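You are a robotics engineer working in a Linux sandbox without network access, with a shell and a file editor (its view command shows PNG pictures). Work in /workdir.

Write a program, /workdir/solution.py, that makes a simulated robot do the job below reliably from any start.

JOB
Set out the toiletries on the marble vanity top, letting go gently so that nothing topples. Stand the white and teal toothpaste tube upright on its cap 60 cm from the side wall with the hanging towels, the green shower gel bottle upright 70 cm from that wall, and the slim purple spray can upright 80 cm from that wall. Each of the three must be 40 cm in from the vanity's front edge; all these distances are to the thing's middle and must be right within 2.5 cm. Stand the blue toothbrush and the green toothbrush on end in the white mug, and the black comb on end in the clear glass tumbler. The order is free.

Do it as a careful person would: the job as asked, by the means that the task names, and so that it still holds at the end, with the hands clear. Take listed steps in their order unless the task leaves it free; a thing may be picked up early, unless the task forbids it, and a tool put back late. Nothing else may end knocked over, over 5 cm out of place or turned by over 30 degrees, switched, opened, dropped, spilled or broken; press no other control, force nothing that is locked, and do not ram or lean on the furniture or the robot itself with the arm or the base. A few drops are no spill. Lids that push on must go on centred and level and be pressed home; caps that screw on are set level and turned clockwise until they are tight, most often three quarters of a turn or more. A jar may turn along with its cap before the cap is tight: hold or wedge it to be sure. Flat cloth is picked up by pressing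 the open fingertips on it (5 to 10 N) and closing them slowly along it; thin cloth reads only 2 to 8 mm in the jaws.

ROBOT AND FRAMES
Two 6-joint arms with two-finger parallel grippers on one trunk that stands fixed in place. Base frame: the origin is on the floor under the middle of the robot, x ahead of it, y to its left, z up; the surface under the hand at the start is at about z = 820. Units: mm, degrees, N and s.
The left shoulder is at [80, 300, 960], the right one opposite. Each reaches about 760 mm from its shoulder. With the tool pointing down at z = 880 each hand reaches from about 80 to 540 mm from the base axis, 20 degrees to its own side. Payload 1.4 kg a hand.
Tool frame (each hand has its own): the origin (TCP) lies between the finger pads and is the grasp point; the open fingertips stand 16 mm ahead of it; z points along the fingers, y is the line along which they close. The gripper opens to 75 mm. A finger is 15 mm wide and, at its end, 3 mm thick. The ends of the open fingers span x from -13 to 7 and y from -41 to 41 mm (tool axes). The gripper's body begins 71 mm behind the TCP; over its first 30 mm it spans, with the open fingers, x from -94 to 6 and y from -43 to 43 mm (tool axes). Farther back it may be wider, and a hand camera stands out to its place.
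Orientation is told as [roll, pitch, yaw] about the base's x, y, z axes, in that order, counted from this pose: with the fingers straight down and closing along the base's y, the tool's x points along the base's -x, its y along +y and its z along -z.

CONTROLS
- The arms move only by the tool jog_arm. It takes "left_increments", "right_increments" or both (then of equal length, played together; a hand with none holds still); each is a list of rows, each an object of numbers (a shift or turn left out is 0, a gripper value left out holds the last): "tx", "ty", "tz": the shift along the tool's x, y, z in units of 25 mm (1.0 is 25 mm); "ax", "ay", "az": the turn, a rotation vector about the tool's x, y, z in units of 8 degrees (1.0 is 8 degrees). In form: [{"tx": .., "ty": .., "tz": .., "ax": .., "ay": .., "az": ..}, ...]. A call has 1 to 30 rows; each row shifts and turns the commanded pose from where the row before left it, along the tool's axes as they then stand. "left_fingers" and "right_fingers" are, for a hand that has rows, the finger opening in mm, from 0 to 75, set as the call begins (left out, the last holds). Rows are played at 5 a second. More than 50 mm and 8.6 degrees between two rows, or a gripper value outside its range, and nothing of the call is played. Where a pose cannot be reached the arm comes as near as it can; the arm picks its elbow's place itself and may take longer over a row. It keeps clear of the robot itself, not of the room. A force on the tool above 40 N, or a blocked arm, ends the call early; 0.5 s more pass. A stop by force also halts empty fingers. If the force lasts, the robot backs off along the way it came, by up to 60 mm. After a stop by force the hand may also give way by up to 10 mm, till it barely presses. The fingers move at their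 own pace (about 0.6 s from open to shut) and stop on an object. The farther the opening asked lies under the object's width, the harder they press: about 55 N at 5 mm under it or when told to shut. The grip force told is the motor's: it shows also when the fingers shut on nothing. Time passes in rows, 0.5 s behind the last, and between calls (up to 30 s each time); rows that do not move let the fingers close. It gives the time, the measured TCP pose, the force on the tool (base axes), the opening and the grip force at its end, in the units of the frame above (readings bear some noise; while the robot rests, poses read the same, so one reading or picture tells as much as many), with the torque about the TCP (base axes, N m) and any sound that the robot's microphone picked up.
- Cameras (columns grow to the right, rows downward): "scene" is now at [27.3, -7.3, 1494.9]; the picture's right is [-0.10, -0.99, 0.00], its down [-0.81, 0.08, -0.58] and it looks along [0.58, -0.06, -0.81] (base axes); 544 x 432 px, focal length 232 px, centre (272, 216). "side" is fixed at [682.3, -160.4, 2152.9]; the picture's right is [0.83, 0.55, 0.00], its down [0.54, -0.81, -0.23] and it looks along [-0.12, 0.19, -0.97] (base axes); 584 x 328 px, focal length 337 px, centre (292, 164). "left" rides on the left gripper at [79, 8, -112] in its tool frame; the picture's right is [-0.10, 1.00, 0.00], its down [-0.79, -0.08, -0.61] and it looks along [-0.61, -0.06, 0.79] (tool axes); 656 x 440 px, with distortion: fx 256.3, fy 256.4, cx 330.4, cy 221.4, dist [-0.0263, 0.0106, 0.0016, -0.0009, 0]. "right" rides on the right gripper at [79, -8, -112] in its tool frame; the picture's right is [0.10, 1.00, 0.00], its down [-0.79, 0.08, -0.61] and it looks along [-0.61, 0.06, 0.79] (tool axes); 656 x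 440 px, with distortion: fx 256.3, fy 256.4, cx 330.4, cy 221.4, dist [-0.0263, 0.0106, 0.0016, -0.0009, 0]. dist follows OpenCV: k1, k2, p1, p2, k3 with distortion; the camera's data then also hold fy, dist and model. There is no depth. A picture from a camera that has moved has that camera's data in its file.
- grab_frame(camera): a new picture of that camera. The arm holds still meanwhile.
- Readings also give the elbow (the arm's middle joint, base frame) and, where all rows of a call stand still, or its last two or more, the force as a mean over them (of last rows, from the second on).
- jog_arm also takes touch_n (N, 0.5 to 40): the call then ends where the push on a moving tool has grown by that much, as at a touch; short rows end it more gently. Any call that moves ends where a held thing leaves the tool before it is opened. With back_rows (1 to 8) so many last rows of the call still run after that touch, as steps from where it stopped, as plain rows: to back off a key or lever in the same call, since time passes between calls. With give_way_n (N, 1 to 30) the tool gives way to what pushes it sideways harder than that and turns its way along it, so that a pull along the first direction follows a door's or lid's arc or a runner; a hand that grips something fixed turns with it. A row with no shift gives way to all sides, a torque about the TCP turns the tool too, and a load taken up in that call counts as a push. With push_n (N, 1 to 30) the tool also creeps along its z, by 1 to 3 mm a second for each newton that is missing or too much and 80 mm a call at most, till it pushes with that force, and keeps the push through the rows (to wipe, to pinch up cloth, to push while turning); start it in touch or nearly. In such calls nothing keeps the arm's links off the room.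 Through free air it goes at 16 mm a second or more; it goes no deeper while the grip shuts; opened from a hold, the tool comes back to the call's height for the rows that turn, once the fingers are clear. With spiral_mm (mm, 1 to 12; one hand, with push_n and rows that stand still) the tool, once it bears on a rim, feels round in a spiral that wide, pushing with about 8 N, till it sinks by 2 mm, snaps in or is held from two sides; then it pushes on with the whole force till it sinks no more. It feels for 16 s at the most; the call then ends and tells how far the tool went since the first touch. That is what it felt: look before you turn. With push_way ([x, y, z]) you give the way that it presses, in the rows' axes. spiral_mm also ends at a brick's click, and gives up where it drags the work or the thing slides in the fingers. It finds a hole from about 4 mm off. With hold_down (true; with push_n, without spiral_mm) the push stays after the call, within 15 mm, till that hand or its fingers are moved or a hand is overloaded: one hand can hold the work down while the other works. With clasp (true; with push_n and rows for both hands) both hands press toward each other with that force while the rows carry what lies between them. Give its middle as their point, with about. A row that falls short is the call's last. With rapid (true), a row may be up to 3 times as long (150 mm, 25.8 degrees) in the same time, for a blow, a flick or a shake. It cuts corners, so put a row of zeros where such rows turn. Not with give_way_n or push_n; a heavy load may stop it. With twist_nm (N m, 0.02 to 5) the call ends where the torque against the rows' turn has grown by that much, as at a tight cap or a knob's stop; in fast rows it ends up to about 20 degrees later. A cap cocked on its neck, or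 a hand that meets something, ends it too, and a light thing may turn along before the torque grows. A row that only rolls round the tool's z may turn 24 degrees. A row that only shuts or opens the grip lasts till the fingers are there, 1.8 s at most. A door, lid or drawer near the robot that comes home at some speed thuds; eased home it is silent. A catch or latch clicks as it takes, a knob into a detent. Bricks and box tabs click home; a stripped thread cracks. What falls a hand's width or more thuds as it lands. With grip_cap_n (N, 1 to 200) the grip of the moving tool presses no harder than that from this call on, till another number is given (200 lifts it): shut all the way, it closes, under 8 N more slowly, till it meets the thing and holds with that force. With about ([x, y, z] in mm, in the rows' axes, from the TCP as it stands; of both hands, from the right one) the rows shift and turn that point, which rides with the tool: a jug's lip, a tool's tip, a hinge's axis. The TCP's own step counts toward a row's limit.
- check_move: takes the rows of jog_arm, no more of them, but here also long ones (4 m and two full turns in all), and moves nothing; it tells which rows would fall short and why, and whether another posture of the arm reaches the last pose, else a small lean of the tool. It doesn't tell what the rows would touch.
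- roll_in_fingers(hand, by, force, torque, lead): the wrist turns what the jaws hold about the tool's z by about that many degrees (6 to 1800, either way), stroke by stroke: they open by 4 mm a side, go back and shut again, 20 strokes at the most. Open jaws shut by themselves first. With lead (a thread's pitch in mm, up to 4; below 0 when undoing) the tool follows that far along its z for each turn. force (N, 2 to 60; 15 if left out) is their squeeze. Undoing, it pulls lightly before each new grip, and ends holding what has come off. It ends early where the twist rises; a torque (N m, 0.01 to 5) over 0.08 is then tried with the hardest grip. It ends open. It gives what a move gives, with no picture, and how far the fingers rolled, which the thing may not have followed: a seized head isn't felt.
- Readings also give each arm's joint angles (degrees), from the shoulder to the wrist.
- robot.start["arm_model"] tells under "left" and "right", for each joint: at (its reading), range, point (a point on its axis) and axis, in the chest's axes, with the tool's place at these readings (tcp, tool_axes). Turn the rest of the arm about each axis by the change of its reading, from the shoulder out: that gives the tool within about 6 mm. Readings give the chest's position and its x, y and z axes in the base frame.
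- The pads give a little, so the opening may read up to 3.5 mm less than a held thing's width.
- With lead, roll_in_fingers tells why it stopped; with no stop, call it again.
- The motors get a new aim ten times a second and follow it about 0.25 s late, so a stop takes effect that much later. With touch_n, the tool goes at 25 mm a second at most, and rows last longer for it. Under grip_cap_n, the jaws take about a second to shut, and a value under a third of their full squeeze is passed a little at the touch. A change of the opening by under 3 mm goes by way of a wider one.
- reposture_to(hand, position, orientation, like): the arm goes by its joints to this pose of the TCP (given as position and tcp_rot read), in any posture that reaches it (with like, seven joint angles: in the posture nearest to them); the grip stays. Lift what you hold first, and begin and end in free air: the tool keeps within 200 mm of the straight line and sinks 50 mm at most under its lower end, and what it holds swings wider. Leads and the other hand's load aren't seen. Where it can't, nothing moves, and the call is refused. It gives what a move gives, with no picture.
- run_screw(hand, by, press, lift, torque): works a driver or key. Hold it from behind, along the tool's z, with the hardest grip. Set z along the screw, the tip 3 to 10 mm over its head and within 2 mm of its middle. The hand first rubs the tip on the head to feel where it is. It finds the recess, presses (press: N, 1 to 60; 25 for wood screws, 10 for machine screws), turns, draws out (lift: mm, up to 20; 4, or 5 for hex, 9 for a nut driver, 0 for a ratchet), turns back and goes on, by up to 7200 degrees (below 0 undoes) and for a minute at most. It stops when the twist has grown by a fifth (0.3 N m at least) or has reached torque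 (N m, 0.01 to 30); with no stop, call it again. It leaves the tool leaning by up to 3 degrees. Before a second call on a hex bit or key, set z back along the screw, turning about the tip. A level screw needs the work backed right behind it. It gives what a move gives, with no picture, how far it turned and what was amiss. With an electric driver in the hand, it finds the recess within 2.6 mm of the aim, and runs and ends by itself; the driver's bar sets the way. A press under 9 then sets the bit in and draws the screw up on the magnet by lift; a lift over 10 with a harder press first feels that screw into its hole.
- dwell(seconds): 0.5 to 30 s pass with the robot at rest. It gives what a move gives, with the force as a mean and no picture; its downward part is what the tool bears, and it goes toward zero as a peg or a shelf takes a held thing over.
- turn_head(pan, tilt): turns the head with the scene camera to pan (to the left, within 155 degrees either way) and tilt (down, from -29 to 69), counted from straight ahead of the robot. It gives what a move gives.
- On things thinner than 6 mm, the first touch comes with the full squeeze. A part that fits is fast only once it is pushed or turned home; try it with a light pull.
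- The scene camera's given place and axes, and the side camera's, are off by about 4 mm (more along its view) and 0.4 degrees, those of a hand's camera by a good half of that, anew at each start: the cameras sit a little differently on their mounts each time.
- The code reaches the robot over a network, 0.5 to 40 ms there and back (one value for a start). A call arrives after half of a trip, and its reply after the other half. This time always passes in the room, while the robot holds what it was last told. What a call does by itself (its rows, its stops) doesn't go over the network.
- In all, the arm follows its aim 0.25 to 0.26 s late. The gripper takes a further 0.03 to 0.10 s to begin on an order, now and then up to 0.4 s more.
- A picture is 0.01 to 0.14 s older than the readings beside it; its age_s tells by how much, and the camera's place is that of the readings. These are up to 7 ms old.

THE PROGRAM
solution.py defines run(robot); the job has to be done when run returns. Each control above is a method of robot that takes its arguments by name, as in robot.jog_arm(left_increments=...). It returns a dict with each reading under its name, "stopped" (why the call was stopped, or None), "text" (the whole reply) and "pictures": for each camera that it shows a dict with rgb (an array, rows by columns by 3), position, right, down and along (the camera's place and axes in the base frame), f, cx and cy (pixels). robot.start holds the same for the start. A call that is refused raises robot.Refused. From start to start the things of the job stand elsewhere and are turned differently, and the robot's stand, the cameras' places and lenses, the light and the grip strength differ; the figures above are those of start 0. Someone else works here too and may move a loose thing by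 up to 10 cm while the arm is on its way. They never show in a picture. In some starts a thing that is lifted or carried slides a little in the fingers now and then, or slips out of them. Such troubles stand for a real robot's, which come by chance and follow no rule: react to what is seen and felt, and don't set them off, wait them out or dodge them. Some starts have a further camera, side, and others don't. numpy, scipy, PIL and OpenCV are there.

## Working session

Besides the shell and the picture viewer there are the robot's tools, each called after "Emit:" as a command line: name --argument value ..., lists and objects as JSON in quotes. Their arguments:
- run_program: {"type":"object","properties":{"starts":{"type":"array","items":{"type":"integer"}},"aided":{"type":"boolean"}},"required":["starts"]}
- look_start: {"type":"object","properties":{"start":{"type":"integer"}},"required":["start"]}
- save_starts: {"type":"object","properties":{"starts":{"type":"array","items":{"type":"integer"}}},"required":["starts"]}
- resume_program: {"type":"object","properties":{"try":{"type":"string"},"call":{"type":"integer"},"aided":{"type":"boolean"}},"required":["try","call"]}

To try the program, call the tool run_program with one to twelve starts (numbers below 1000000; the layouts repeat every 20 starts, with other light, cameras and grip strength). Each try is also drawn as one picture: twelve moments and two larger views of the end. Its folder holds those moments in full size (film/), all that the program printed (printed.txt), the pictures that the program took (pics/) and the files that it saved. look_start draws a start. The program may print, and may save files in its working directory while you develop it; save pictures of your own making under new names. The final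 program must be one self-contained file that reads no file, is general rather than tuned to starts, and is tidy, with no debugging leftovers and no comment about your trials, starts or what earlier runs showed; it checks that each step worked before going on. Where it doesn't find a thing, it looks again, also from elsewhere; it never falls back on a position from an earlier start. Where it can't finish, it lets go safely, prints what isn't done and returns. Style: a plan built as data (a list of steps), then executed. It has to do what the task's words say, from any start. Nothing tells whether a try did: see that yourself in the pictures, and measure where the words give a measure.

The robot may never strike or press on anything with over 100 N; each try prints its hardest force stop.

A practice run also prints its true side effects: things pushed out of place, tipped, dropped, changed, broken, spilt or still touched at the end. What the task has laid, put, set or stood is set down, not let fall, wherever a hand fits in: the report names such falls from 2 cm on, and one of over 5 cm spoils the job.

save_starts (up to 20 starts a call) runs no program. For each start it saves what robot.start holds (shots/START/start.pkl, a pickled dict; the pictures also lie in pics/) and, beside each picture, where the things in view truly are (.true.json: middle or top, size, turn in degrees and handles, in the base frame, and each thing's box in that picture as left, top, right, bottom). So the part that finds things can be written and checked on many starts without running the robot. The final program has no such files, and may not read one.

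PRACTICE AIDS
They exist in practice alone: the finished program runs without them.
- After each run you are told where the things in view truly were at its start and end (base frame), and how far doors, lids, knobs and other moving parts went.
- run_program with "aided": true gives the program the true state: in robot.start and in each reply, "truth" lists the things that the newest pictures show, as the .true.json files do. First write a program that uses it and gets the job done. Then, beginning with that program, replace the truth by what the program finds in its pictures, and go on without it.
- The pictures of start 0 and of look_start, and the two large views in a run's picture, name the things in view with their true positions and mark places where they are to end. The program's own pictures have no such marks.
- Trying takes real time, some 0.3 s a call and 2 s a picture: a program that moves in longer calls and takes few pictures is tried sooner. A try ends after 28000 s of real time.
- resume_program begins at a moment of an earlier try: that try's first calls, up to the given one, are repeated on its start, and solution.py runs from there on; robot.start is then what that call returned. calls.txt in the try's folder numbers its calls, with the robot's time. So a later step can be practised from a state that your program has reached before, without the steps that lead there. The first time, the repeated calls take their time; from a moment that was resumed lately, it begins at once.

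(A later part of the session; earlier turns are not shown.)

```bash
cd /workdir; cat src/g_plan.py; cat src/a_head.py
```

```text
# ---------------------------------------------------------------- planning

STANDOFF = 100.0        # from how far back the hand goes straight in
LIFT = 40.0
ENOUGH_ROOM = 24.0


@dataclass
class Goals:
    """Where a thing may end: choice(world, arm, grip) gives poses, and a penalty for each. cup names the cup that it goes in."""
    choice: object
    cup: str = None
    upright: bool = True

    @property
    def height_to_clear(self):
        return LIFT + (SHAPES[self.cup].height - SHAPES[self.cup].floor if self.cup else 0)


@dataclass
class Transfer:
    """One pick and place: the thing's pose before and after, and the tool's pose in the thing's frame."""
    thing: str
    arm: Arm
    start: np.ndarray
    grip: np.ndarray
    goals: Goals
    goal: np.ndarray
    ease: float             # the merit of the pick alone
    merit: float


def standoff_from(pose):
    return STANDOFF if stands(pose) else STANDOFF / 2


def width_between_fingers(name, grip):
    shape = SHAPES[name]
    half_width, half_depth = shape.section(grip[..., 2, 3])
    across, through = np.abs(grip[..., 0, 1]) * half_width, np.abs(grip[..., 1, 1]) * half_depth
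    return 2 * (across + through if shape.boxy else np.hypot(across, through))


def opening_for(name, grip, cup=None):
    """How far the fingers open round a thing; over a cup there is little room."""
    spare = 16 if cup else 32 if SHAPES[name].stands else 24
    return min(float(np.max(width_between_fingers(name, grip))) + spare, FULLY_OPEN)


def grips_on(name, pose, to_stand, most_cant):
    """Ways to hold a thing, with a penalty and a kind for each. What is to stand is held with the camera toward its foot."""
    shape = SHAPES[name]
    if stands(pose):
        height, dip, heading, short = grid(shape.grips, (8, 14, 22, 32), np.arange(0, 360, 7.5), (0, 8))
        grips = shift(z=height) @ pointing(heading, dip) @ shift(z=3 - short)
        askew = np.abs(wrapped(heading, 90)) * shape.flat
        by_edges = (np.abs(wrapped(heading, 180)) > 45) * shape.flat
        fits = (askew <= 15) & (width_between_fingers(name, grips) < 55) & ((short == 0) | (dip == 8))
        return grips[fits], (0.35 * askew + 8 * by_edges + 0.6 * short)[fits], np.column_stack([height, dip, short])[fits]
    if shape.stands:                # toppled: thick enough for a slanted grip, and heavy enough to swing in it
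        heights, slant, off_balance = BALANCE * shape.height + np.array([-15, 0, 12, 24]), 2, 0.016
    else:
        heights, slant, off_balance = shape.grips if to_stand else np.linspace(0.1, 0.9, 7) * shape.height, 1, 0.002
    cants = [0] if shape.boxy else slant * np.arange(-most_cant, most_cant + 1, 4)
    height, dip, cant, roll = grid(heights, slant * np.arange(-24, 25, 8), cants, (0,) if to_stand else (0, 180))
    above_top = pose[2, 3] + pose[2, 2] * height - TOP
    grips = shift(z=height) @ pointing(bearing(-pose[2, :3]) + cant, dip) @ turn("z", roll)
    penalty = 0.2 * np.abs(dip) + 0.025 * cant**2 + off_balance * (height - BALANCE * shape.height)**2
    return grips @ shift(z=np.minimum(above_top - FINGERTIP, 0)), penalty, np.column_stack([height, dip, roll])


def goals_at(place):
    """Stands a thing at a place, turned in any way, or a little short of it where the arm is at full stretch."""
    def choice(world, arm, grip):
        aside, short = grid(np.arange(-48, 49, 8), (0, 5, 10))
        outward = shift(*place) @ turn("z", arm.swing_to(place))
        return outward @ shift(-short) @ turn("z", aside - bearing(grip[:3, 2])), 1.2 * short
    return Goals(choice)


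def goals_as(pose):
    return Goals(lambda world, arm, grip: (pose[None], np.zeros(1)), upright=bool(stands(pose)))


def goals_in(name, cup):
    """Stands a thing on a cup's floor, leaning toward the rim so that it has little way to fall."""
    depth, inside = SHAPES[cup].height - SHAPES[cup].floor, SHAPES[cup].half[0] - 4

    def choice(world, arm, grip):
        feet = [0] + list(18 * np.exp(1j * np.pi / 3 * (np.arange(6) + 0.5))) * bool(world.contents(cup))
        foot, rim = (values.ravel() for values in np.meshgrid(feet, 21 * np.exp(1j * np.radians([0, -50, 50, -95, 95, 180]))))
        way = np.stack([(rim - foot).real, (rim - foot).imag, np.full(len(foot), depth)], -1)
        leaning = shift(foot.real, foot.imag) @ leaning_along(way) @ turn("z", -bearing(grip[:3, 2]))
        sides = carry(leaning, surface_of(name, 10))
        out = np.hypot(sides[..., 0], sides[..., 1]) + 7 * (sides[..., 2] < 15)
        fits = (np.where(sides[..., 2] < depth, out, 0).max(1) < inside - 3) & (lean_of(leaning) > 8)
        floor = place_of(world.things[cup]) + SHAPES[cup].floor * UP
        headings = arm.swing_to(floor) + np.arange(-75, 76, 15)
        poses = (shift(*floor) @ turn("z", headings)[:, None] @ leaning[fits]).reshape(-1, 4, 4)
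        return poses, 0.2 * distance(poses, shift(*floor))
    return Goals(choice, cup)


def goals_for(world, step):
    return goals_in(step.thing, step.cup) if step.cup else goals_at(world.spot(step))


def in_turns(lists):
    """The lists' first items, then their second ones, and so on."""
    return list(filter(None, itertools.chain(*itertools.zip_longest(*lists))))


def goals_aside(world, name, count):
    """So many free places for a thing to stand on, and so many to lie on turned another way; the nearest first."""
    pose, others = world.things[name], world.without(name).things
    middle, kinds = middle_of(name, pose), []
    for upright in sorted({SHAPES[name].stands, stands(pose)}, reverse=True):
        x, y, angle = grid(world.front + np.array([70, 130, 200]), np.arange(-350, 551, 75), [0] if upright else np.arange(-135, 136, 45))
        poses = shift(x, y, TOP) if upright else shift(x, y, middle[2]) @ turn("z", angle) @ moved(pose, -middle)
        points = carry(poses, surface_of(name))
        room = np.min([gap_to_thing(points, other, at) for other, at in others.items()] + [points[..., 0] - world.front + 20], (0, 2))
        effort = np.hypot(x - middle[0], y - middle[1]) + 0.7 * np.abs(angle)
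        chosen = [i for i in np.argsort(effort) if room[i] > 45 and effort[i] > 40][:count]
        kinds.append([goals_at(place_of(poses[i])) if upright else goals_as(poses[i]) for i in chosen])
    return in_turns(kinds)


def wrist_strain(arm, tools):
    return 0.03 * np.abs(arm.joints_for(tools)[..., 4:]).sum(-1)


class Planner:
    """Chooses the order of the steps, and the arm, the grip and the goal pose for each.

    A bold planner makes do with less room and more slanted grips.
    """

    def __init__(self, arms, bold=False):
        self.arms, self.bold = arms, bold
        self.least_room = 2.0 if bold else 6.0

    def room_along(self, world, arm, ways, opening, **options):
        """The least clearance along each way, or less where joints near their ends."""
        ways = np.stack(ways, -3)
        others = [link for other in self.arms if other is not arm for link in other.links(other.rest)]
        room = 5 + 2 * arm.leeway(ways).min(-1)
        for tools in np.moveaxis(ways, -3, 0):
            open_yet = room >= self.least_room
            room[open_yet] = np.minimum(room[open_yet], world.clearance(arm, tools[open_yet], opening, others=others, **options))
        return room

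    def room_to_take(self, world, arm, name, pose, grips):
        tools = pose @ grips
        ways = [tools @ shift(z=-back) for back in np.linspace(0, standoff_from(pose), 5)] + [moved(tools, LIFT * UP)]
        meeting = {name: FREELY, "top": 0 if stands(pose) else FREELY}
        return self.room_along(world, arm, ways, opening_for(name, grips), meeting=meeting)

    def room_to_put(self, world, arm, name, grip, poses, goals):
        tools, rest = poses @ grip, world.without(name)
        down = [moved(tools, height * UP) for height in np.linspace(0, goals.height_to_clear, 6 if goals.cup else 2)]
        away = [tools @ shift(z=-back) for back in np.linspace(0, standoff_from(poses[0]), 4)]
        meeting = {"top": FREELY, goals.cup: FREELY} | dict.fromkeys(rest.contents(goals.cup), 20 if self.bold else 8)
        held = carry(inverse(grip), surface_of(name))
        return np.minimum(self.room_along(rest, arm, down, width_between_fingers(name, grip), held=held, meeting=meeting),
                          self.room_along(rest, arm, away, opening_for(name, grip, goals.cup), meeting=meeting))

    def best_goal(self, world, arm, name, grip, goals):
        """The goal pose with the most room and the straightest wrist, and its merit; None if there is none."""
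        poses, penalty = goals.choice(world.without(name), arm, grip)
        room = self.room_to_put(world, arm, name, grip, poses, goals) if len(poses) else np.zeros(0)
        if not (room >= self.least_room).any():
            return None
        merit = np.where(room < self.least_room, -np.inf, np.minimum(room, ENOUGH_ROOM) - penalty - wrist_strain(arm, poses @ grip))
        return poses[merit.argmax()], merit.max()

    def transfer(self, world, name, goals):
        """The best way to bring a thing to one of the goals, or None."""
        flips = [np.eye(4)] + [shift(z=SHAPES[name].height) @ turn("y", 180)] * (SHAPES[name].either_end and goals.upright)
        found = []
        for arm, start in itertools.product(self.arms, world.things[name] @ np.array(flips)):
            grips, penalty, kinds = grips_on(name, start, goals.upright, 12 if goals.upright and not self.bold else 24)
            room = self.room_to_take(world, arm, name, start, grips)
            ease = np.minimum(room, ENOUGH_ROOM) - penalty - wrist_strain(arm, start @ grips)
            tried, enough = set(), len(found) + (3 if goals.cup else 7)
            for i in np.argsort(-ease):
                if room[i] >= self.least_room and tuple(kinds[i]) not in tried and len(found) < enough and len(tried) < 16:
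                    tried.add(tuple(kinds[i]))
                    if best := self.best_goal(world, arm, name, grips[i], goals):
                        merit = min(ease[i], best[1]) + 0.3 * (ease[i] + best[1])
                        found.append(Transfer(name, arm, start, grips[i], goals, best[0], ease[i], merit))
        return max(found, key=lambda transfer: transfer.merit, default=None)

    def order(self, world, steps):
        """The transfers for as many of the steps as can be done directly, in the roomiest order."""
        best = {frozenset(): (np.inf, [], world)}
        for count in range(len(steps)):
            for done, (worst, plan, now) in [item for item in best.items() if len(item[0]) == count]:
                for step in steps:
                    if step not in done and (transfer := self.transfer(now, step.thing, goals_for(now, step))):
                        merit = min(worst, transfer.merit)
                        if merit > best.get(done | {step}, (-np.inf,))[0] + 0.5:
                            best[done | {step}] = merit, plan + [transfer], now.with_thing(step.thing, transfer.goal)
        return max(best.values(), key=lambda entry: (len(entry[1]), entry[0]))[1]

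    def detour(self, world, steps, movable, better_than):
        """A transfer that sets a thing aside, or lays it another way, so that one of the steps gets easier; or None."""
        best = None
        for name, goals in in_turns([(name, goals) for goals in goals_aside(world, name, 24)] for name in movable):
            aside = self.transfer(world, name, goals)
            if aside and aside.ease > better_than:
                after = world.with_thing(name, aside.goal)
                direct = filter(None, (self.transfer(after, step.thing, goals_for(after, step)) for step in steps))
                ease = max((transfer.ease for transfer in direct), default=-np.inf)
                if min(ease, aside.ease) > better_than:
                    best, better_than = aside, min(ease, aside.ease) + 1
                    if ease > 12:
                        break
        return best

    def next_transfer(self, world, steps):
        """The transfer to do now. The standing things come first, as they crowd the others; then cup by cup."""
        for cup in dict.fromkeys(step.cup for step in steps):
            group = [step for step in steps if step.cup == cup]
            plan = self.order(world, group)
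            choice = plan[0] if plan else None
            if not choice or choice.ease < 5:
                hard = [step for step in group if not choice or step.thing == choice.thing]
                choice = self.detour(world, hard, [step.thing for step in group], choice.ease + 6 if choice else -np.inf) or choice
            if choice:
                return choice
        return None
"""Sets out the toiletries on the vanity top.

The robot first measures the vanity and the errors of its own arms and head from the room's
straight edges. It then finds the things by fitting simple shapes to its pictures, orders the
steps of the job so that each can be reached, and does them one by one, looking again before
every grasp and after every release. Lengths are in mm, angles in degrees, and poses are 4 x 4
matrices in the base frame.
"""
import heapq
import itertools
from collections import Counter
from contextlib import suppress
from copy import copy
from dataclasses import dataclass, field, replace
from functools import cache

import cv2
import numpy as np
from scipy.optimize import least_squares
from scipy.spatial.transform import Rotation


# ---------------------------------------------------------------- the job

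@dataclass(frozen=True)
class Step:
    """Stand a thing at a measured spot, or on end in a cup."""
    thing: str
    from_wall: float = None
    from_edge: float = None
    cup: str = None


JOB = [
    Step("toothpaste tube", from_wall=600, from_edge=400),
    Step("spray can", from_wall=800, from_edge=400),
    Step("shower gel", from_wall=700, from_edge=400),
    Step("comb", cup="tumbler"),
    Step("green toothbrush", cup="mug"),
    Step("blue toothbrush", cup="mug"),
]
TOP = 820.0             # height of the vanity top
TOLERANCE = 25.0        # what the job allows at a measured spot


@dataclass(frozen=True)
class Shape:
    """A thing's looks, in its own frame: z runs from its foot to its head, x across its width."""
    profile: tuple          # (height, half width, half depth) from foot to head
    colour: str = None
    paint: tuple = ()       # (from height, to height, share of the surface there that has the colour)
    borders: tuple = ()     # (height, 1 if the colour begins there or -1 if it ends)
    rings: tuple = ()       # (height, radius) of circles that show all round
    bristles: float = None  # the height from which it is speckled with bristles
    grips: tuple = ()       # heights at which it may be held
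    force: float = 45.0     # grip force in N
    floor: float = 0.0      # of a cup: the height of its inner floor
    stands: bool = True
    either_end: bool = False
    boxy: bool = False

    @property
    def height(self):
        return self.profile[-1][0]

    @property
    def half(self):
        return np.max(self.profile, axis=0)[1:]

    @property
    def flat(self):
        return bool(self.half[0] > 1.1 * self.half[1])

    def section(self, height):
        """Half width and half depth at a height."""
        z, a, b = np.transpose(self.profile)
        return np.interp(height, z, a), np.interp(height, z, b)


def toothbrush(colour):
    return Shape(((0, 4, 3), (8, 6, 4.5), (35, 7.5, 5), (90, 5.5, 4.5), (130, 3, 2.5), (155, 3.5, 2.5),
                  (165, 6, 5), (186, 6, 5), (190, 3, 3)),
                 colour, ((24, 92, 1.0),), ((24, 1), (92, -1)), bristles=164, grips=(112,), stands=False)


SHAPES = {
    "basin": Shape(((0, 145, 205), (130, 180, 245)), boxy=True),
    "shower gel": Shape(((0, 32, 19), (30, 34, 21), (75, 30, 19), (112, 33, 21), (135, 28, 18), (158, 18, 16), (160, 19, 19),
                         (184, 19, 19)),
                        "green", ((0, 14, 0.9), (14, 104, 0.2), (104, 158, 1.0)), ((1, 1), (159, -1)), grips=(100, 112)),
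    "spray can": Shape(((0, 23, 23), (162, 23, 23), (166, 20, 20)),
                       "purple", ((5, 17, 0.9), (17, 125, 0.2), (125, 166, 1.0)), ((5, 1), (166, -1)), grips=(90, 102, 112)),
    "toothpaste tube": Shape(((0, 16, 16), (22, 17, 17), (26, 18, 18), (60, 21, 16), (110, 25, 8), (140, 27, 3), (165, 28, 1)),
                             "teal", ((23, 38, 1.0), (38, 75, 0.15)), ((23, 1),), grips=(85, 100, 112), force=25),
    "mug": Shape(((0, 37, 37), (5, 39, 39), (95, 39, 39)), rings=((95, 39), (95, 35)), floor=6),
    "handle": Shape(((0, 33, 33), (10, 33, 33)), rings=((0, 33), (0, 25), (10, 33), (10, 25))),
    "tumbler": Shape(((0, 33, 33), (92, 39, 39)), rings=((92, 38), (0, 33), (12, 30)), floor=12),
    "nail brush": Shape(((0, 47, 18), (34, 47, 18)), "tan", ((0, 18, 0.3), (18, 34, 1.0)), boxy=True),
    "comb": Shape(((0, 20, 2), (175, 20, 2)), "black", ((0, 175, 0.8),), ((0, 1), (175, -1)), grips=(115,),
                  stands=False, either_end=True, boxy=True),
    "green toothbrush": toothbrush("green"),
    "blue toothbrush": toothbrush("blue"),
}
THINGS = [name for name in SHAPES if name != "handle"]
BALANCE = 0.42          # the share of its height at which a thing balances
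HUES = {"tan": 30, "green": 118, "teal": 183, "blue": 220, "purple": 266}


class Trouble(Exception):
    """Something did not go as planned; the message tells what was seen or felt."""


# ---------------------------------------------------------------- poses

def shift(x=0.0, y=0.0, z=0.0):
    x, y, z = np.broadcast_arrays(x, y, z)
    pose = np.tile(np.eye(4), x.shape + (1, 1))
    pose[..., :3, 3] = np.stack([x, y, z], -1)
    return pose


def turn(axis, degrees):
    angle = np.radians(degrees)
    i, j = {"x": (1, 2), "y": (2, 0), "z": (0, 1)}[axis]
    pose = np.tile(np.eye(4), np.shape(angle) + (1, 1))
    pose[..., i, i] = pose[..., j, j] = np.cos(angle)
    pose[..., j, i] = np.sin(angle)
    pose[..., i, j] = -np.sin(angle)
    return pose


def twist(vector):
    """The pose that turns by a rotation vector given in degrees."""
    pose = np.tile(np.eye(4), np.shape(vector)[:-1] + (1, 1))
    pose[..., :3, :3] = Rotation.from_rotvec(vector, degrees=True).as_matrix()
    return pose


def turn_between(a, b):
    """The rotation vector from pose a to pose b, in a's axes."""
    return Rotation.from_matrix(np.swapaxes(a[..., :3, :3], -1, -2) @ b[..., :3, :3]).as_rotvec(degrees=True)


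def place_of(pose):
    return pose[..., :3, 3]


def moved(pose, by):
    pose = np.array(pose)
    pose[..., :3, 3] += by
    return pose


def carry(pose, points):
    """Points given in a pose's frame, in the base frame."""
    return points @ np.swapaxes(pose[..., :3, :3], -1, -2) + pose[..., None, :3, 3]


def distance(a, b):
    return np.linalg.norm(place_of(a) - place_of(b), axis=-1)


def blend(a, b, shares):
    """Poses at the given shares of the straight way from a to b."""
    shares = np.asarray(shares, float)[:, None]
    return moved(a @ twist(shares * turn_between(a, b)), shares * (place_of(b) - place_of(a)))


def bearing(vector):
    return np.degrees(np.arctan2(vector[..., 1], vector[..., 0]))


def wrapped(degrees, period=360.0):
    return (degrees + period / 2) % period - period / 2


def grid(*axes):
    """All combinations of the axes' values, one flat array for each axis."""
    return [values.ravel().astype(float) for values in np.meshgrid(*axes, indexing="ij")]


inverse = np.linalg.inv
DOWN = np.diag([-1.0, 1.0, -1.0, 1.0])
UP = np.array([0.0, 0.0, 1.0])


def pointing(yaw, pitch):
    """The tool's axes with the fingers toward yaw, dipped by pitch, and closing level."""
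    return turn("z", yaw) @ turn("y", np.subtract(pitch, 90.0)) @ DOWN


def leaning_along(way):
    """The least turn that brings the z axis along a way."""
    axis = np.cross(UP, way)
    sine = np.linalg.norm(axis, axis=-1, keepdims=True) + 1e-9
    return twist(np.degrees(np.arctan2(sine, way[..., 2:])) * axis / sine)


def lean_of(pose):
    """Degrees between a thing's long axis and the vertical."""
    return np.degrees(np.arccos(np.clip(pose[..., 2, 2], -1, 1)))


def stands(pose):
    return lean_of(pose) < 50


def handle_of(mug):
    """The pose of the ring that a mug's handle is half of."""
    return mug @ shift(43, 5, 50) @ turn("x", 90)


def middle_of(name, pose):
    return place_of(pose) + pose[..., :3, 2] * SHAPES[name].height / 2
```

```bash
cd /workdir/dev; cat build.py; cat par.sh; cat mock.py; nproc
```

```text
import glob,sys
parts=sorted(glob.glob('/workdir/src/*.py'))
text=''.join(open(p).read().rstrip('\n')+'\n\n\n' for p in parts).rstrip('\n')+'\n'
open('/workdir/dev/sol.py','w').write(text)
if len(sys.argv)>1:
    hook=''.join('\n\n'+open('/workdir/dev/'+h+'.py').read() for h in sys.argv[1:] if h!='final')
    open('/workdir/solution.py','w').write(text+hook)
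print(len(text.splitlines()),'lines')
#!/bin/bash
# usage: par.sh script args...  (splits args over two processes)
s=$1; shift; n=$#; h=$(( (n+1)/2 ))
OMP_NUM_THREADS=1 OPENBLAS_NUM_THREADS=1 python $s "${@:1:$h}" > /tmp/a.txt 2>&1 &
OMP_NUM_THREADS=1 OPENBLAS_NUM_THREADS=1 python $s "${@:$((h+1))}" > /tmp/b.txt 2>&1; wait; cat /tmp/a.txt /tmp/b.txt
"""Kinematic mock: runs the Worker with truth-based eyes. usage: mock.py N... ; env EV=topple|move|none, V=1"""
import os, sol
from t_plan import *
EV=os.environ.get('EV','none'); V=os.environ.get('V')
class Mock:
    class Refused(Exception): pass
    def __init__(s,n):
        r,s.w=load(n%20); s.w.things.setdefault('nail brush',shift(s.w.front+300,650,TOP)@turn('z',90)); s.start=r.start; s.rng=np.random.default_rng(n); s.arms={h:Arm(r,h) for h in('left','right')}
        s.cmd={h:a.aim.copy() for h,a in s.arms.items()}; s.at=dict(s.cmd); s.gap=dict(left=75.,right=75.); s.held={}; s.calls=0; s.hits={}; s.events=[]; s.victim=JOB[n//20%3].thing if EV=='topple' else JOB[s.rng.integers(6)].thing
    def reading(s,stopped=None):
        r=dict(stopped=stopped)
        for h,p in s.at.items():
            r[h+'_position']=place_of(p); r[h+'_tcp_rot']=Rotation.from_matrix((p@DOWN)[:3,:3]).as_euler('xyz',degrees=True); r[h+'_finger_gap']=s.gap[h]
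        return r
    def drop(s,n,p):
        for c in('mug','tumbler'):
            if not SHAPES[n].stands and stands(p) and distance(p,s.w.things[c])<45:
                c=place_of(s.w.things[c]); u=p[:3,2]*(1,1,0); u/=np.linalg.norm(u); k=s.rng.uniform(0,28)
                return shift(*(c-k*u+8*UP))@leaning_along((k+28)*u+87*UP)@turn('z',bearing(u)+90)
        return rested(n,p)
    def scatter(s,n,p,lie,spread):
        for _ in range(200):
            c=place_of(p)*(1,1,0)+s.rng.normal(size=3)*(spread,spread,0)
            q=shift(*c)@turn('z',s.rng.uniform(0,360))@(lying(n)@shift(z=mark_of(n)) if lie else shift(z=TOP))
            pts=carry(q,surface_of(n))
            if min(gap_to_thing(pts,o,a).min() for o,a in s.w.without(n).things.items())>8 and pts[:,0].min()>s.w.front: return q
        return rested(n,p)
    def jog_arm(s,**k):
        s.calls+=1; h='left' if 'left_increments' in k else 'right'; arm=s.arms[h]; f=k.get(h+'_fingers')
        if f is not None:
            if h in s.held and f>s.gap[h]+3:
                n,g=s.held.pop(h); s.w.things[n]=s.drop(n,s.w.things[n])
            s.gap[h]=f or s.gap[h]
        for row in k[h+'_increments']:
            s.cmd[h]=s.cmd[h]@shift(*(25*row[a] for a in('tx','ty','tz')))@twist(np.array([8*row[a] for a in('ax','ay','az')]))
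            t=arm.true_from_read(s.cmd[h]); low=carry(t,np.vstack(both_fingers(FINGER[:4],s.gap[h])))[:,2].min()-TOP
            if h in s.held:
                n,g=s.held[h]; low=min(low,carry(t@g,surface_of(n))[:,2].min()-TOP-(6 if stands(t@g) and not SHAPES[n].stands else 0))
            t=moved(t,max(-low,0)*UP); s.at[h]=arm.read_from_true(t); n=None
            if h in s.held: n,g=s.held[h]; s.w.things[n]=t@g
            W=s.w.without(n); G=W.gaps(arm,t[None],max(s.gap[h],12),held=n and carry(g,surface_of(n)))[0]
            for o,gap in zip(['top','wall','self','base',*W.things,'handle'],G):
                if gap<0 and o!='top' and not (n and o in('mug','tumbler')) and not(o==s.target and gap>-9): s.hits[o]=min(s.hits.get(o,0),int(gap))
            if EV=='topple' and n==s.victim and not s.events and t[2,3]>s.z0+30 and s.rng.random()<.15:
                s.held.pop(h); s.gap[h]=0; s.w.things[n]=s.scatter(n,s.w.things[n],True,15); s.events.append((n,middle_of(n,s.w.things[n])[:2].round(),int(bearing(s.w.things[n][:3,2])))); s.cmd[h]=s.at[h]; return s.reading('slip')
            if EV=='move' and not s.events and s.target==s.victim and distance(t,s.w.things[s.victim])<330:
                p=s.w.things[s.victim]; s.w.things[s.victim]=s.scatter(s.victim,p,not stands(p),50); s.events.append(s.victim)
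        if f==0:
            s.gap[h]=0
            for n,p in s.w.things.items():
                if SHAPES[n].grips and gap_to_thing(place_of(t)[None],n,p)[0]<16:
                    if SHAPES[n].either_end and p[:3,2]@t[:3,0]>0: p=p@shift(z=SHAPES[n].height)@turn('y',180)
                    s.held[h]=(n,inverse(t)@p); s.gap[h]=float(width_between_fingers(n,inverse(p)@t)); s.z0=t[2,3]
        return s.reading()
def play(n):
    M=Mock(n); M.target=None; rng=M.rng
    noisy=lambda name: moved(M.w.things[name],rng.normal(size=3)*(1.5,1.5,0))
    class FakeEyes:
        def __init__(s,*a): pass
        from_head=from_hand=lambda s,*a: None
        from_elsewhere=lambda s,*a: []
    close=lambda name,guess: near(0,0,name,guess) if np.linalg.norm(middle_of(name,guess)-middle_of(name,M.w.things[name]))<35 else Find(guess,.02,1)
    def near(v,w,name,guess):
        p=noisy(name)
        if SHAPES[name].either_end and p[:3,2]@guess[:3,2]<0: p=p@shift(z=SHAPES[name].height)@turn('y',180)
        if not SHAPES[name].flat and stands(p) or stands(p) and p[:3,0]@guess[:3,0]<0: p=p@turn('z',bearing(guess[:3,0])-bearing(p[:3,0]) if not SHAPES[name].flat else 180)
        return Find(p,.6,1)
    sol.__dict__.update(Eyes=FakeEyes,calibrate_head=lambda v:0,calibrate_arm=lambda *a:0,sights_of=lambda *a:0,find_near=near,
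        find_edge=lambda v,ax,sg,*a: M.w.front if ax==0 else M.w.left_wall if sg<0 else M.w.right_wall,
        find_anywhere=lambda v,w,names:{k:noisy(k) for k in names if not M.w.cup_of(k)},turn_to_handle=lambda v,w:M.w.things['mug'],
        judged=lambda s,name,p:Find(p,.6,1),refine_resting=lambda s,name,p,**k:close(name,p),find_in_cup=lambda v,w,name,cup,g:Find(noisy(name),.6,1) if M.w.cup_of(name) else Find(g,.02,1),
        find_grip=lambda v,w,name,tool,grip:grip)
    log=[]; sol.print=lambda *a:log.append(' '.join(map(str,a)).replace('Trouble with the ','T:'))
    def carry_out(self,m):
        M.target=m.thing; log.append('%s%s%d'%(m.thing[:3],m.arm.side[0].upper(),m.ease)); 
        if V: print(log[-1],place_of(m.start@m.grip),bearing((m.start@m.grip)[:3,2]),lean_of(m.start@m.grip)-90,'->',place_of(m.goal),lean_of(m.goal),M.hits)
        return CO(self,m)
    Worker.carry_out=carry_out; t=time.time(); sol.run(M)
    print(n,'t%d c%d'%(time.time()-t,M.calls),M.events or '',M.hits or '',' '.join(log).replace('All six things are in their places.','OK'),flush=True)
CO=Worker.carry_out
for n in map(int,sys.argv[1:]): play(n)
2
```

```bash
cd /workdir/dev; grep -n -i -E "transfer|plan|trouble|merit|ease" ../runs/034_start442/log.txt | cut -c1-220 | head -40; cat t_top.py; cat log.py | head -60
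```

```text
12: 137 #92 PRINT Trouble with the spray can: tipped on purpose.
26: 261 #184 PRINT Trouble with the shower gel: tipped on purpose.
40: 381 #275 PRINT Trouble with the toothpaste tube: tipped on purpose.
60: 551 #421 PRINT Trouble with the toothpaste tube: the toothpaste tube cannot be set down as it is held now.
79: 695 #566 PRINT Trouble with the toothpaste tube: the toothpaste tube cannot be set down as it is held now.
90: 776 #643 PRINT Trouble with the toothpaste tube: the toothpaste tube cannot be set down as it is held now.
98: 835 #695 PRINT Trouble with the toothpaste tube: the toothpaste tube is no longer as it was seen.
"""planner-only: topple a standing thing on its way. usage: t_top.py N... (N = layout + 20*k)"""
from t_plan import *
import os
def scatter(w,n,c,rng):
    for _ in range(300):
        q=shift(*(c*(1,1,0)+rng.normal(size=3)*(12,12,0)))@turn('z',rng.uniform(0,360))@lying(n)@shift(z=mark_of(n))@shift(z=0)
        q=moved(q,(c-place_of(q))*(1,1,0)+rng.normal(size=3)*(12,12,0))
        pts=carry(q,surface_of(n))
        if min(gap_to_thing(pts,o,a).min() for o,a in w.without(n).things.items())>6 and pts[:,0].min()>w.front: return q
def play(N):
    r,w=load(N%20); rng=np.random.default_rng(N); arms=[Arm(r,h) for h in ('left','right')]; P=[Planner(arms),Planner(arms,True)]
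    w.things.setdefault('nail brush',shift(w.front+300,650,TOP)@turn('z',90))
    victim=JOB[N//20%3].thing; left=list(JOB[:3]); line=''; fell=False; t=time.time()
    for _ in range(9):
        if not left: break
        T=P[0].next_transfer(w,left); bold=T is None
        T=T or P[1].next_transfer(w,left)
        if T is None:
            if 'comb' not in w.things: break
            w=w.without('comb','green toothbrush','blue toothbrush'); line+=' (cups)'; continue
        if T.thing==victim and not fell:
            k=rng.uniform(0,1)**1.5; q=scatter(w,victim,place_of(T.start)*(1-k)+place_of(T.goal)*k,rng); fell=True
            if q is None: return
            w=w.with_thing(victim,q); m=middle_of(victim,q); line+=' [%s %d,%d dir %d]'%(victim[:3],m[0],m[1],wrapped(bearing(q[:3,2])-arms[0].swing_to(m))); continue
        st=[x for x in left if x.thing==T.thing][0]; done=stands(T.goal) and np.linalg.norm(place_of(T.goal)-w.spot(st))<12
        a=T.start@T.grip
        if not stands(T.start): line+=' %s%s%s e%d h%d p%d s%d'%('B' if bold else '',T.arm.side[0].upper(),'=' if done else '^' if stands(T.goal) else '~',T.ease,T.grip[2,3],round(lean_of(a)-90),np.degrees(np.arcsin(abs(a[2,1]))))
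        if done: left.remove(st)
        w=w.with_thing(T.thing,T.goal)
    print(N,'FAIL' if left else 'ok','t%d'%(time.time()-t),line,flush=True)
for N in map(int,sys.argv[1:]): play(N)
import pickle, time, traceback
np.set_printoptions(precision=1, suppress=True, linewidth=200)
LOG, SHOTS, STATE = open("log.txt", "w"), [], {"truth": [], "now": [], "t": 0, "n": 0, "last": {}}
_print = print
JOGS = open("jogs.txt", "w")
from collections import defaultdict
COST = defaultdict(lambda: np.zeros(4))


def say(*a):
    _print("%4.0f #%d" % (STATE["t"], STATE["n"]), *a, file=LOG, flush=True)


def print(*a):
    say("PRINT", *a)
    _print(*a)


def ints(v):
    return ",".join("%d" % round(x) for x in np.ravel(v))


class Proxy:
    def __init__(self, robot):
        self._r, self.start, self.Refused = robot, robot.start, robot.Refused

    def __getattr__(self, name):
        def call(**kw):
            t0 = time.time()
            r = getattr(self._r, name)(**kw)
            COST[name] += np.array([1, time.time() - t0, len(kw.get("left_increments", kw.get("right_increments", ()))), len(r.get("pictures", ()))])
            STATE["t"] = r.get("t", STATE["t"])
            STATE["n"] += 1
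            if name == "jog_arm":
                STATE["now"] = []
                side = "left" if "left_increments" in kw else "right"
                _print("#%d %s rows %d read %s rot %s q %s F %s gap %.1f" % (STATE["n"], side[0], len(kw[side + "_increments"]), ints(r[side + "_position"]), ints(r[side + "_tcp_rot"]),
                       ints(r[side + "_joint angles"]), ints(r[side + "_wrist_force"]), r[side + "_finger_gap"]), end=" ", file=JOGS)
            if name == "grab_frame":
                STATE["truth"] = r.get("truth", [])
                STATE["now"] = STATE["now"] + STATE["truth"]
                for t in STATE["truth"]:
                    if t["name"] in TRUE_NAMES and t["name"] != "toothbrush":
                        old = STATE["last"].get(t["name"])
                        if old and t["name"] in ("mug", "tumbler", "nail brush") and np.linalg.norm(np.subtract(old["centre"], t["centre"])) > 3:
                            say("   ** moved", t["name"], old["centre"], t["centre"])
                        STATE["last"][t["name"]] = t
            odd = {k: v for k, v in r.items() if any(w in k for w in ("sound", "heard", "reach")) or (k == "stopped" and v)}
            if odd:
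                say("   !!", name, odd)
            if name == "jog_arm" and not odd and any(w in r["text"] for w in ("thud", "click", "slip", "left the")):
                say("   !!text", r["text"][-300:])
            return r
        return call


def spy(cls, name, after):
    old = cls[name] if isinstance(cls, dict) else getattr(cls, name)

    def new(*a, **k):
```

```bash
cd /workdir/dev; python build.py; time ./par.sh mock.py $(seq 0 19) 2>&1 | cut -c1-220
```

```text
1910 lines
0 t29 c287   tooL23 shoL23 sprL19 comR19 greL18 bluL15 bluL17 OK
1 t28 c255   shoL23 tooL17 sprL19 comR18 greL19 bluL15 OK
2 t25 c253   sprL18 shoL16 tooL20 comR12 greL18 bluL16 OK
3 t27 c254   tooL17 shoL23 sprL23 comR18 greL20 bluL18 OK
4 t34 c290   tooL19 shoL23 sprL23 comR17 greL17 bluL19 bluL18 OK
5 t25 c253   sprL23 tooL18 shoL16 comR12 greL17 bluL16 OK
6 t27 c253   sprL22 tooL17 shoL23 comL11 greL17 bluL19 OK
7 t26 c253   sprL23 shoL23 tooL12 comL15 greL16 bluL12 OK
8 t29 c254   sprL23 tooL13 shoL23 comL8 greL20 bluL20 OK
9 t32 c256   tooL15 sprL23 shoL23 comR18 greL20 bluL12 OK
10 t31 c255   tooL15 sprL23 shoL23 comR16 greL16 bluL9 OK
11 t28 c284   sprL23 tooL15 shoL17 tooL15 comR19 greL20 bluL10 OK
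12 t33 c255   shoL11 tooL20 sprL23 comR19 greL20 bluL8 OK
13 t39 c289   sprL23 tooL18 shoL23 comR21 comR13 greL19 bluL16 OK
14 t39 c323   shoL23 tooL17 sprL23 comR23 comR14 greL12 bluL20 bluL16 OK
15 t35 c288   shoL21 tooL16 sprL23 comR19 greL18 bluL22 bluL18 OK
16 t28 c249   sprL18 tooL18 shoL23 comL17 greL17 bluL19 OK
17 t34 c255   shoL17 tooL21 sprL23 comR16 greL20 bluR15 OK
18 t28 c255   tooL15 shoL23 sprL23 comR19 greL20 bluL19 OK
19 t26 c252   tooL16 shoL20 sprL23 comR18 bluL17 greL20 OK
real	5m28.544s
user	9m41.556s
sys	0m8.991s
```

```bash
cd /workdir/dev; sed -n 36,104p ../runs/034_start442/log.txt | cut -c1-230
```

```text
 352 #247    last[14] tooth v1 err -4,-1,0 y2 q64 s0.8 lat0
 360 #252    grasp 16.8 z933
 365 #259 TIP toothpaste tube 543,445,860 1
 377 #272    lower True miss 1,0,-4 0,-1,0 lag 2,1,7 F 1,0,3
 381 #275 PRINT Trouble with the toothpaste tube: tipped on purpose.
 395 #289    doubtful ['toothpaste tube']
 435 #319    doubtful ['toothpaste tube']
 435 #319 room -3,-4,-11
 435 #319    all[15] too -3,-1,2 t98/97
 435 #319 room -3,-4,-11
 435 #319    all[16] 
 435 #319 MOVE toothpaste tube left 17/29 526,384,837 17/78 -> 519,427,837 62/78 None
 459 #326    near[17] tooth v2 err -3,-3,2 t98/97 q66 s1.3 d3
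 464 #330    last[18] tooth v1 err -5,-5,2 t98/97 q81 s0.7 lat0
 471 #339    lower True miss 0,0,0 0,0,0 lag 3,1,25 F -2,0,9
 474 #341    grasp 40.9 z836
 488 #358    grip[19] tooth v2 err 0,4,-3 t93/96 was -1,-1,2 t98/96
 503 #376    lower True miss 1,-1,-7 1,0,0 lag 2,-1,17 F -7,-2,5
 513 #386    near[20] tooth v2 err 1,-5,2 t98/97 q63 s1.2 d9
 513 #386 MOVE toothpaste tube left 7/-4 531,393,836 89/64 -> 784,345,902 11/16 None
 527 #394    near[21] tooth v2 err -2,1,2 t98/97 q73 s1.0 d7
 534 #401    last[22] tooth v1 err -2,3,2 t98/97 q93 s0.8 lat0
 543 #412    lower True miss 1,0,2 -1,1,0 lag 4,-2,23 F 4,-3,7
 546 #414    grasp 45.3 z837
 551 #421 PRINT Trouble with the toothpaste tube: the toothpaste tube cannot be set down as it is held now.
 560 #432    grip[23] tooth v2 err -3,2,3 t98/97 was -2,0,3 t98/97
 572 #447    lower True miss 1,1,0 0,1,0 lag 4,-1,20 F -2,-1,5
 581 #456    near[24] tooth v2 err -3,2,2 t98/97 q74 s1.0 d4
 598 #471 room -3,-4,-11
 598 #471    all[25] 
 598 #471 MOVE toothpaste tube left 20/32 525,405,836 66/78 -> 462,412,836 66/78 None
 615 #478    near[26] tooth v2 err -2,4,2 t98/97 q87 s1.0 d3
 619 #482    last[27] tooth v1 err -2,6,2 t98/97 q91 s0.8 lat1
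 626 #491    lower True miss -1,1,1 0,0,0 lag 2,-2,27 F 1,-2,8
 629 #493    grasp 43.2 z836
 641 #507    grip[28] tooth v2 err -6,10,2 t97/91 was -4,5,2 t98/91
 656 #526    lower True miss 1,2,0 0,1,0 lag 5,0,27 F -7,-1,9
 666 #536    near[29] tooth v2 err -2,5,2 t98/97 q86 s1.0 d6
 666 #536 MOVE toothpaste tube left 11/-2 472,396,836 92/64 -> 784,345,902 11/16 None
 674 #543    near[30] tooth v2 err -3,3,2 t98/97 q73 s1.0 d2
 680 #547    last[31] tooth v1 err -3,4,2 t98/97 q93 s0.7 lat1
 687 #556    lower True miss 0,1,2 0,1,0 lag 2,0,27 F 0,-2,9
 690 #558    grasp 45.3 z836
 695 #566 PRINT Trouble with the toothpaste tube: the toothpaste tube cannot be set down as it is held now.
 702 #574    grip[32] tooth v2 err -4,2,3 t97/94 was -4,3,3 t98/94
 713 #588    lower True miss 1,2,0 -1,1,0 lag 5,-1,24 F -2,-1,9
 724 #598    near[33] tooth v2 err -2,3,2 t98/97 q75 s1.0 d1
 741 #613 room -3,-4,-11
 741 #613    all[34] 
 741 #613 MOVE toothpaste tube left 12/-2 473,399,836 94/64 -> 784,345,902 11/16 None
 755 #620    near[35] tooth v2 err -2,3,2 t98/97 q73 s1.0 d3
 761 #624    last[36] tooth v1 err -2,5,2 t98/97 q93 s0.7 lat1
 768 #633    lower True miss 0,1,2 -1,1,0 lag 5,-1,25 F 1,-2,8
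 771 #635    grasp 45.3 z837
 776 #643 PRINT Trouble with the toothpaste tube: the toothpaste tube cannot be set down as it is held now.
 782 #650    grip[37] tooth v2 err -4,2,2 t97/93 was -4,2,3 t98/94
 794 #664    lower True miss 1,1,-1 -1,1,0 lag 5,0,21 F 3,-1,7
 803 #673    near[38] tooth v2 err -3,1,2 t98/97 q76 s0.9 d1
 821 #688 room -3,-4,-11
 821 #688    all[39] 
 821 #688 MOVE toothpaste tube left 12/-2 474,399,836 97/64 -> 784,345,902 11/16 None
 835 #695    near[40] tooth v2 err -5,3,2 t98/97 q96 s0.7 d94
 835 #695 PRINT Trouble with the toothpaste tube: the toothpaste tube is no longer as it was seen.
 852 #710 room -3,-4,-11
 852 #710    all[41] 
 852 #710 MOVE toothpaste tube left 8/13 502,309,836 74/78 -> 527,401,836 29/78 None
 871 #717    near[42] tooth v2 err -3,1,2 t98/97 q86 s1.0 d1
 878 #724    last[43] tooth v1 err -4,4,2 t98/97 q87 s0.9 lat1
 888 #736    lower True miss 1,0,1 0,0,0 lag 6,-1,24 F 6,-1,10
```

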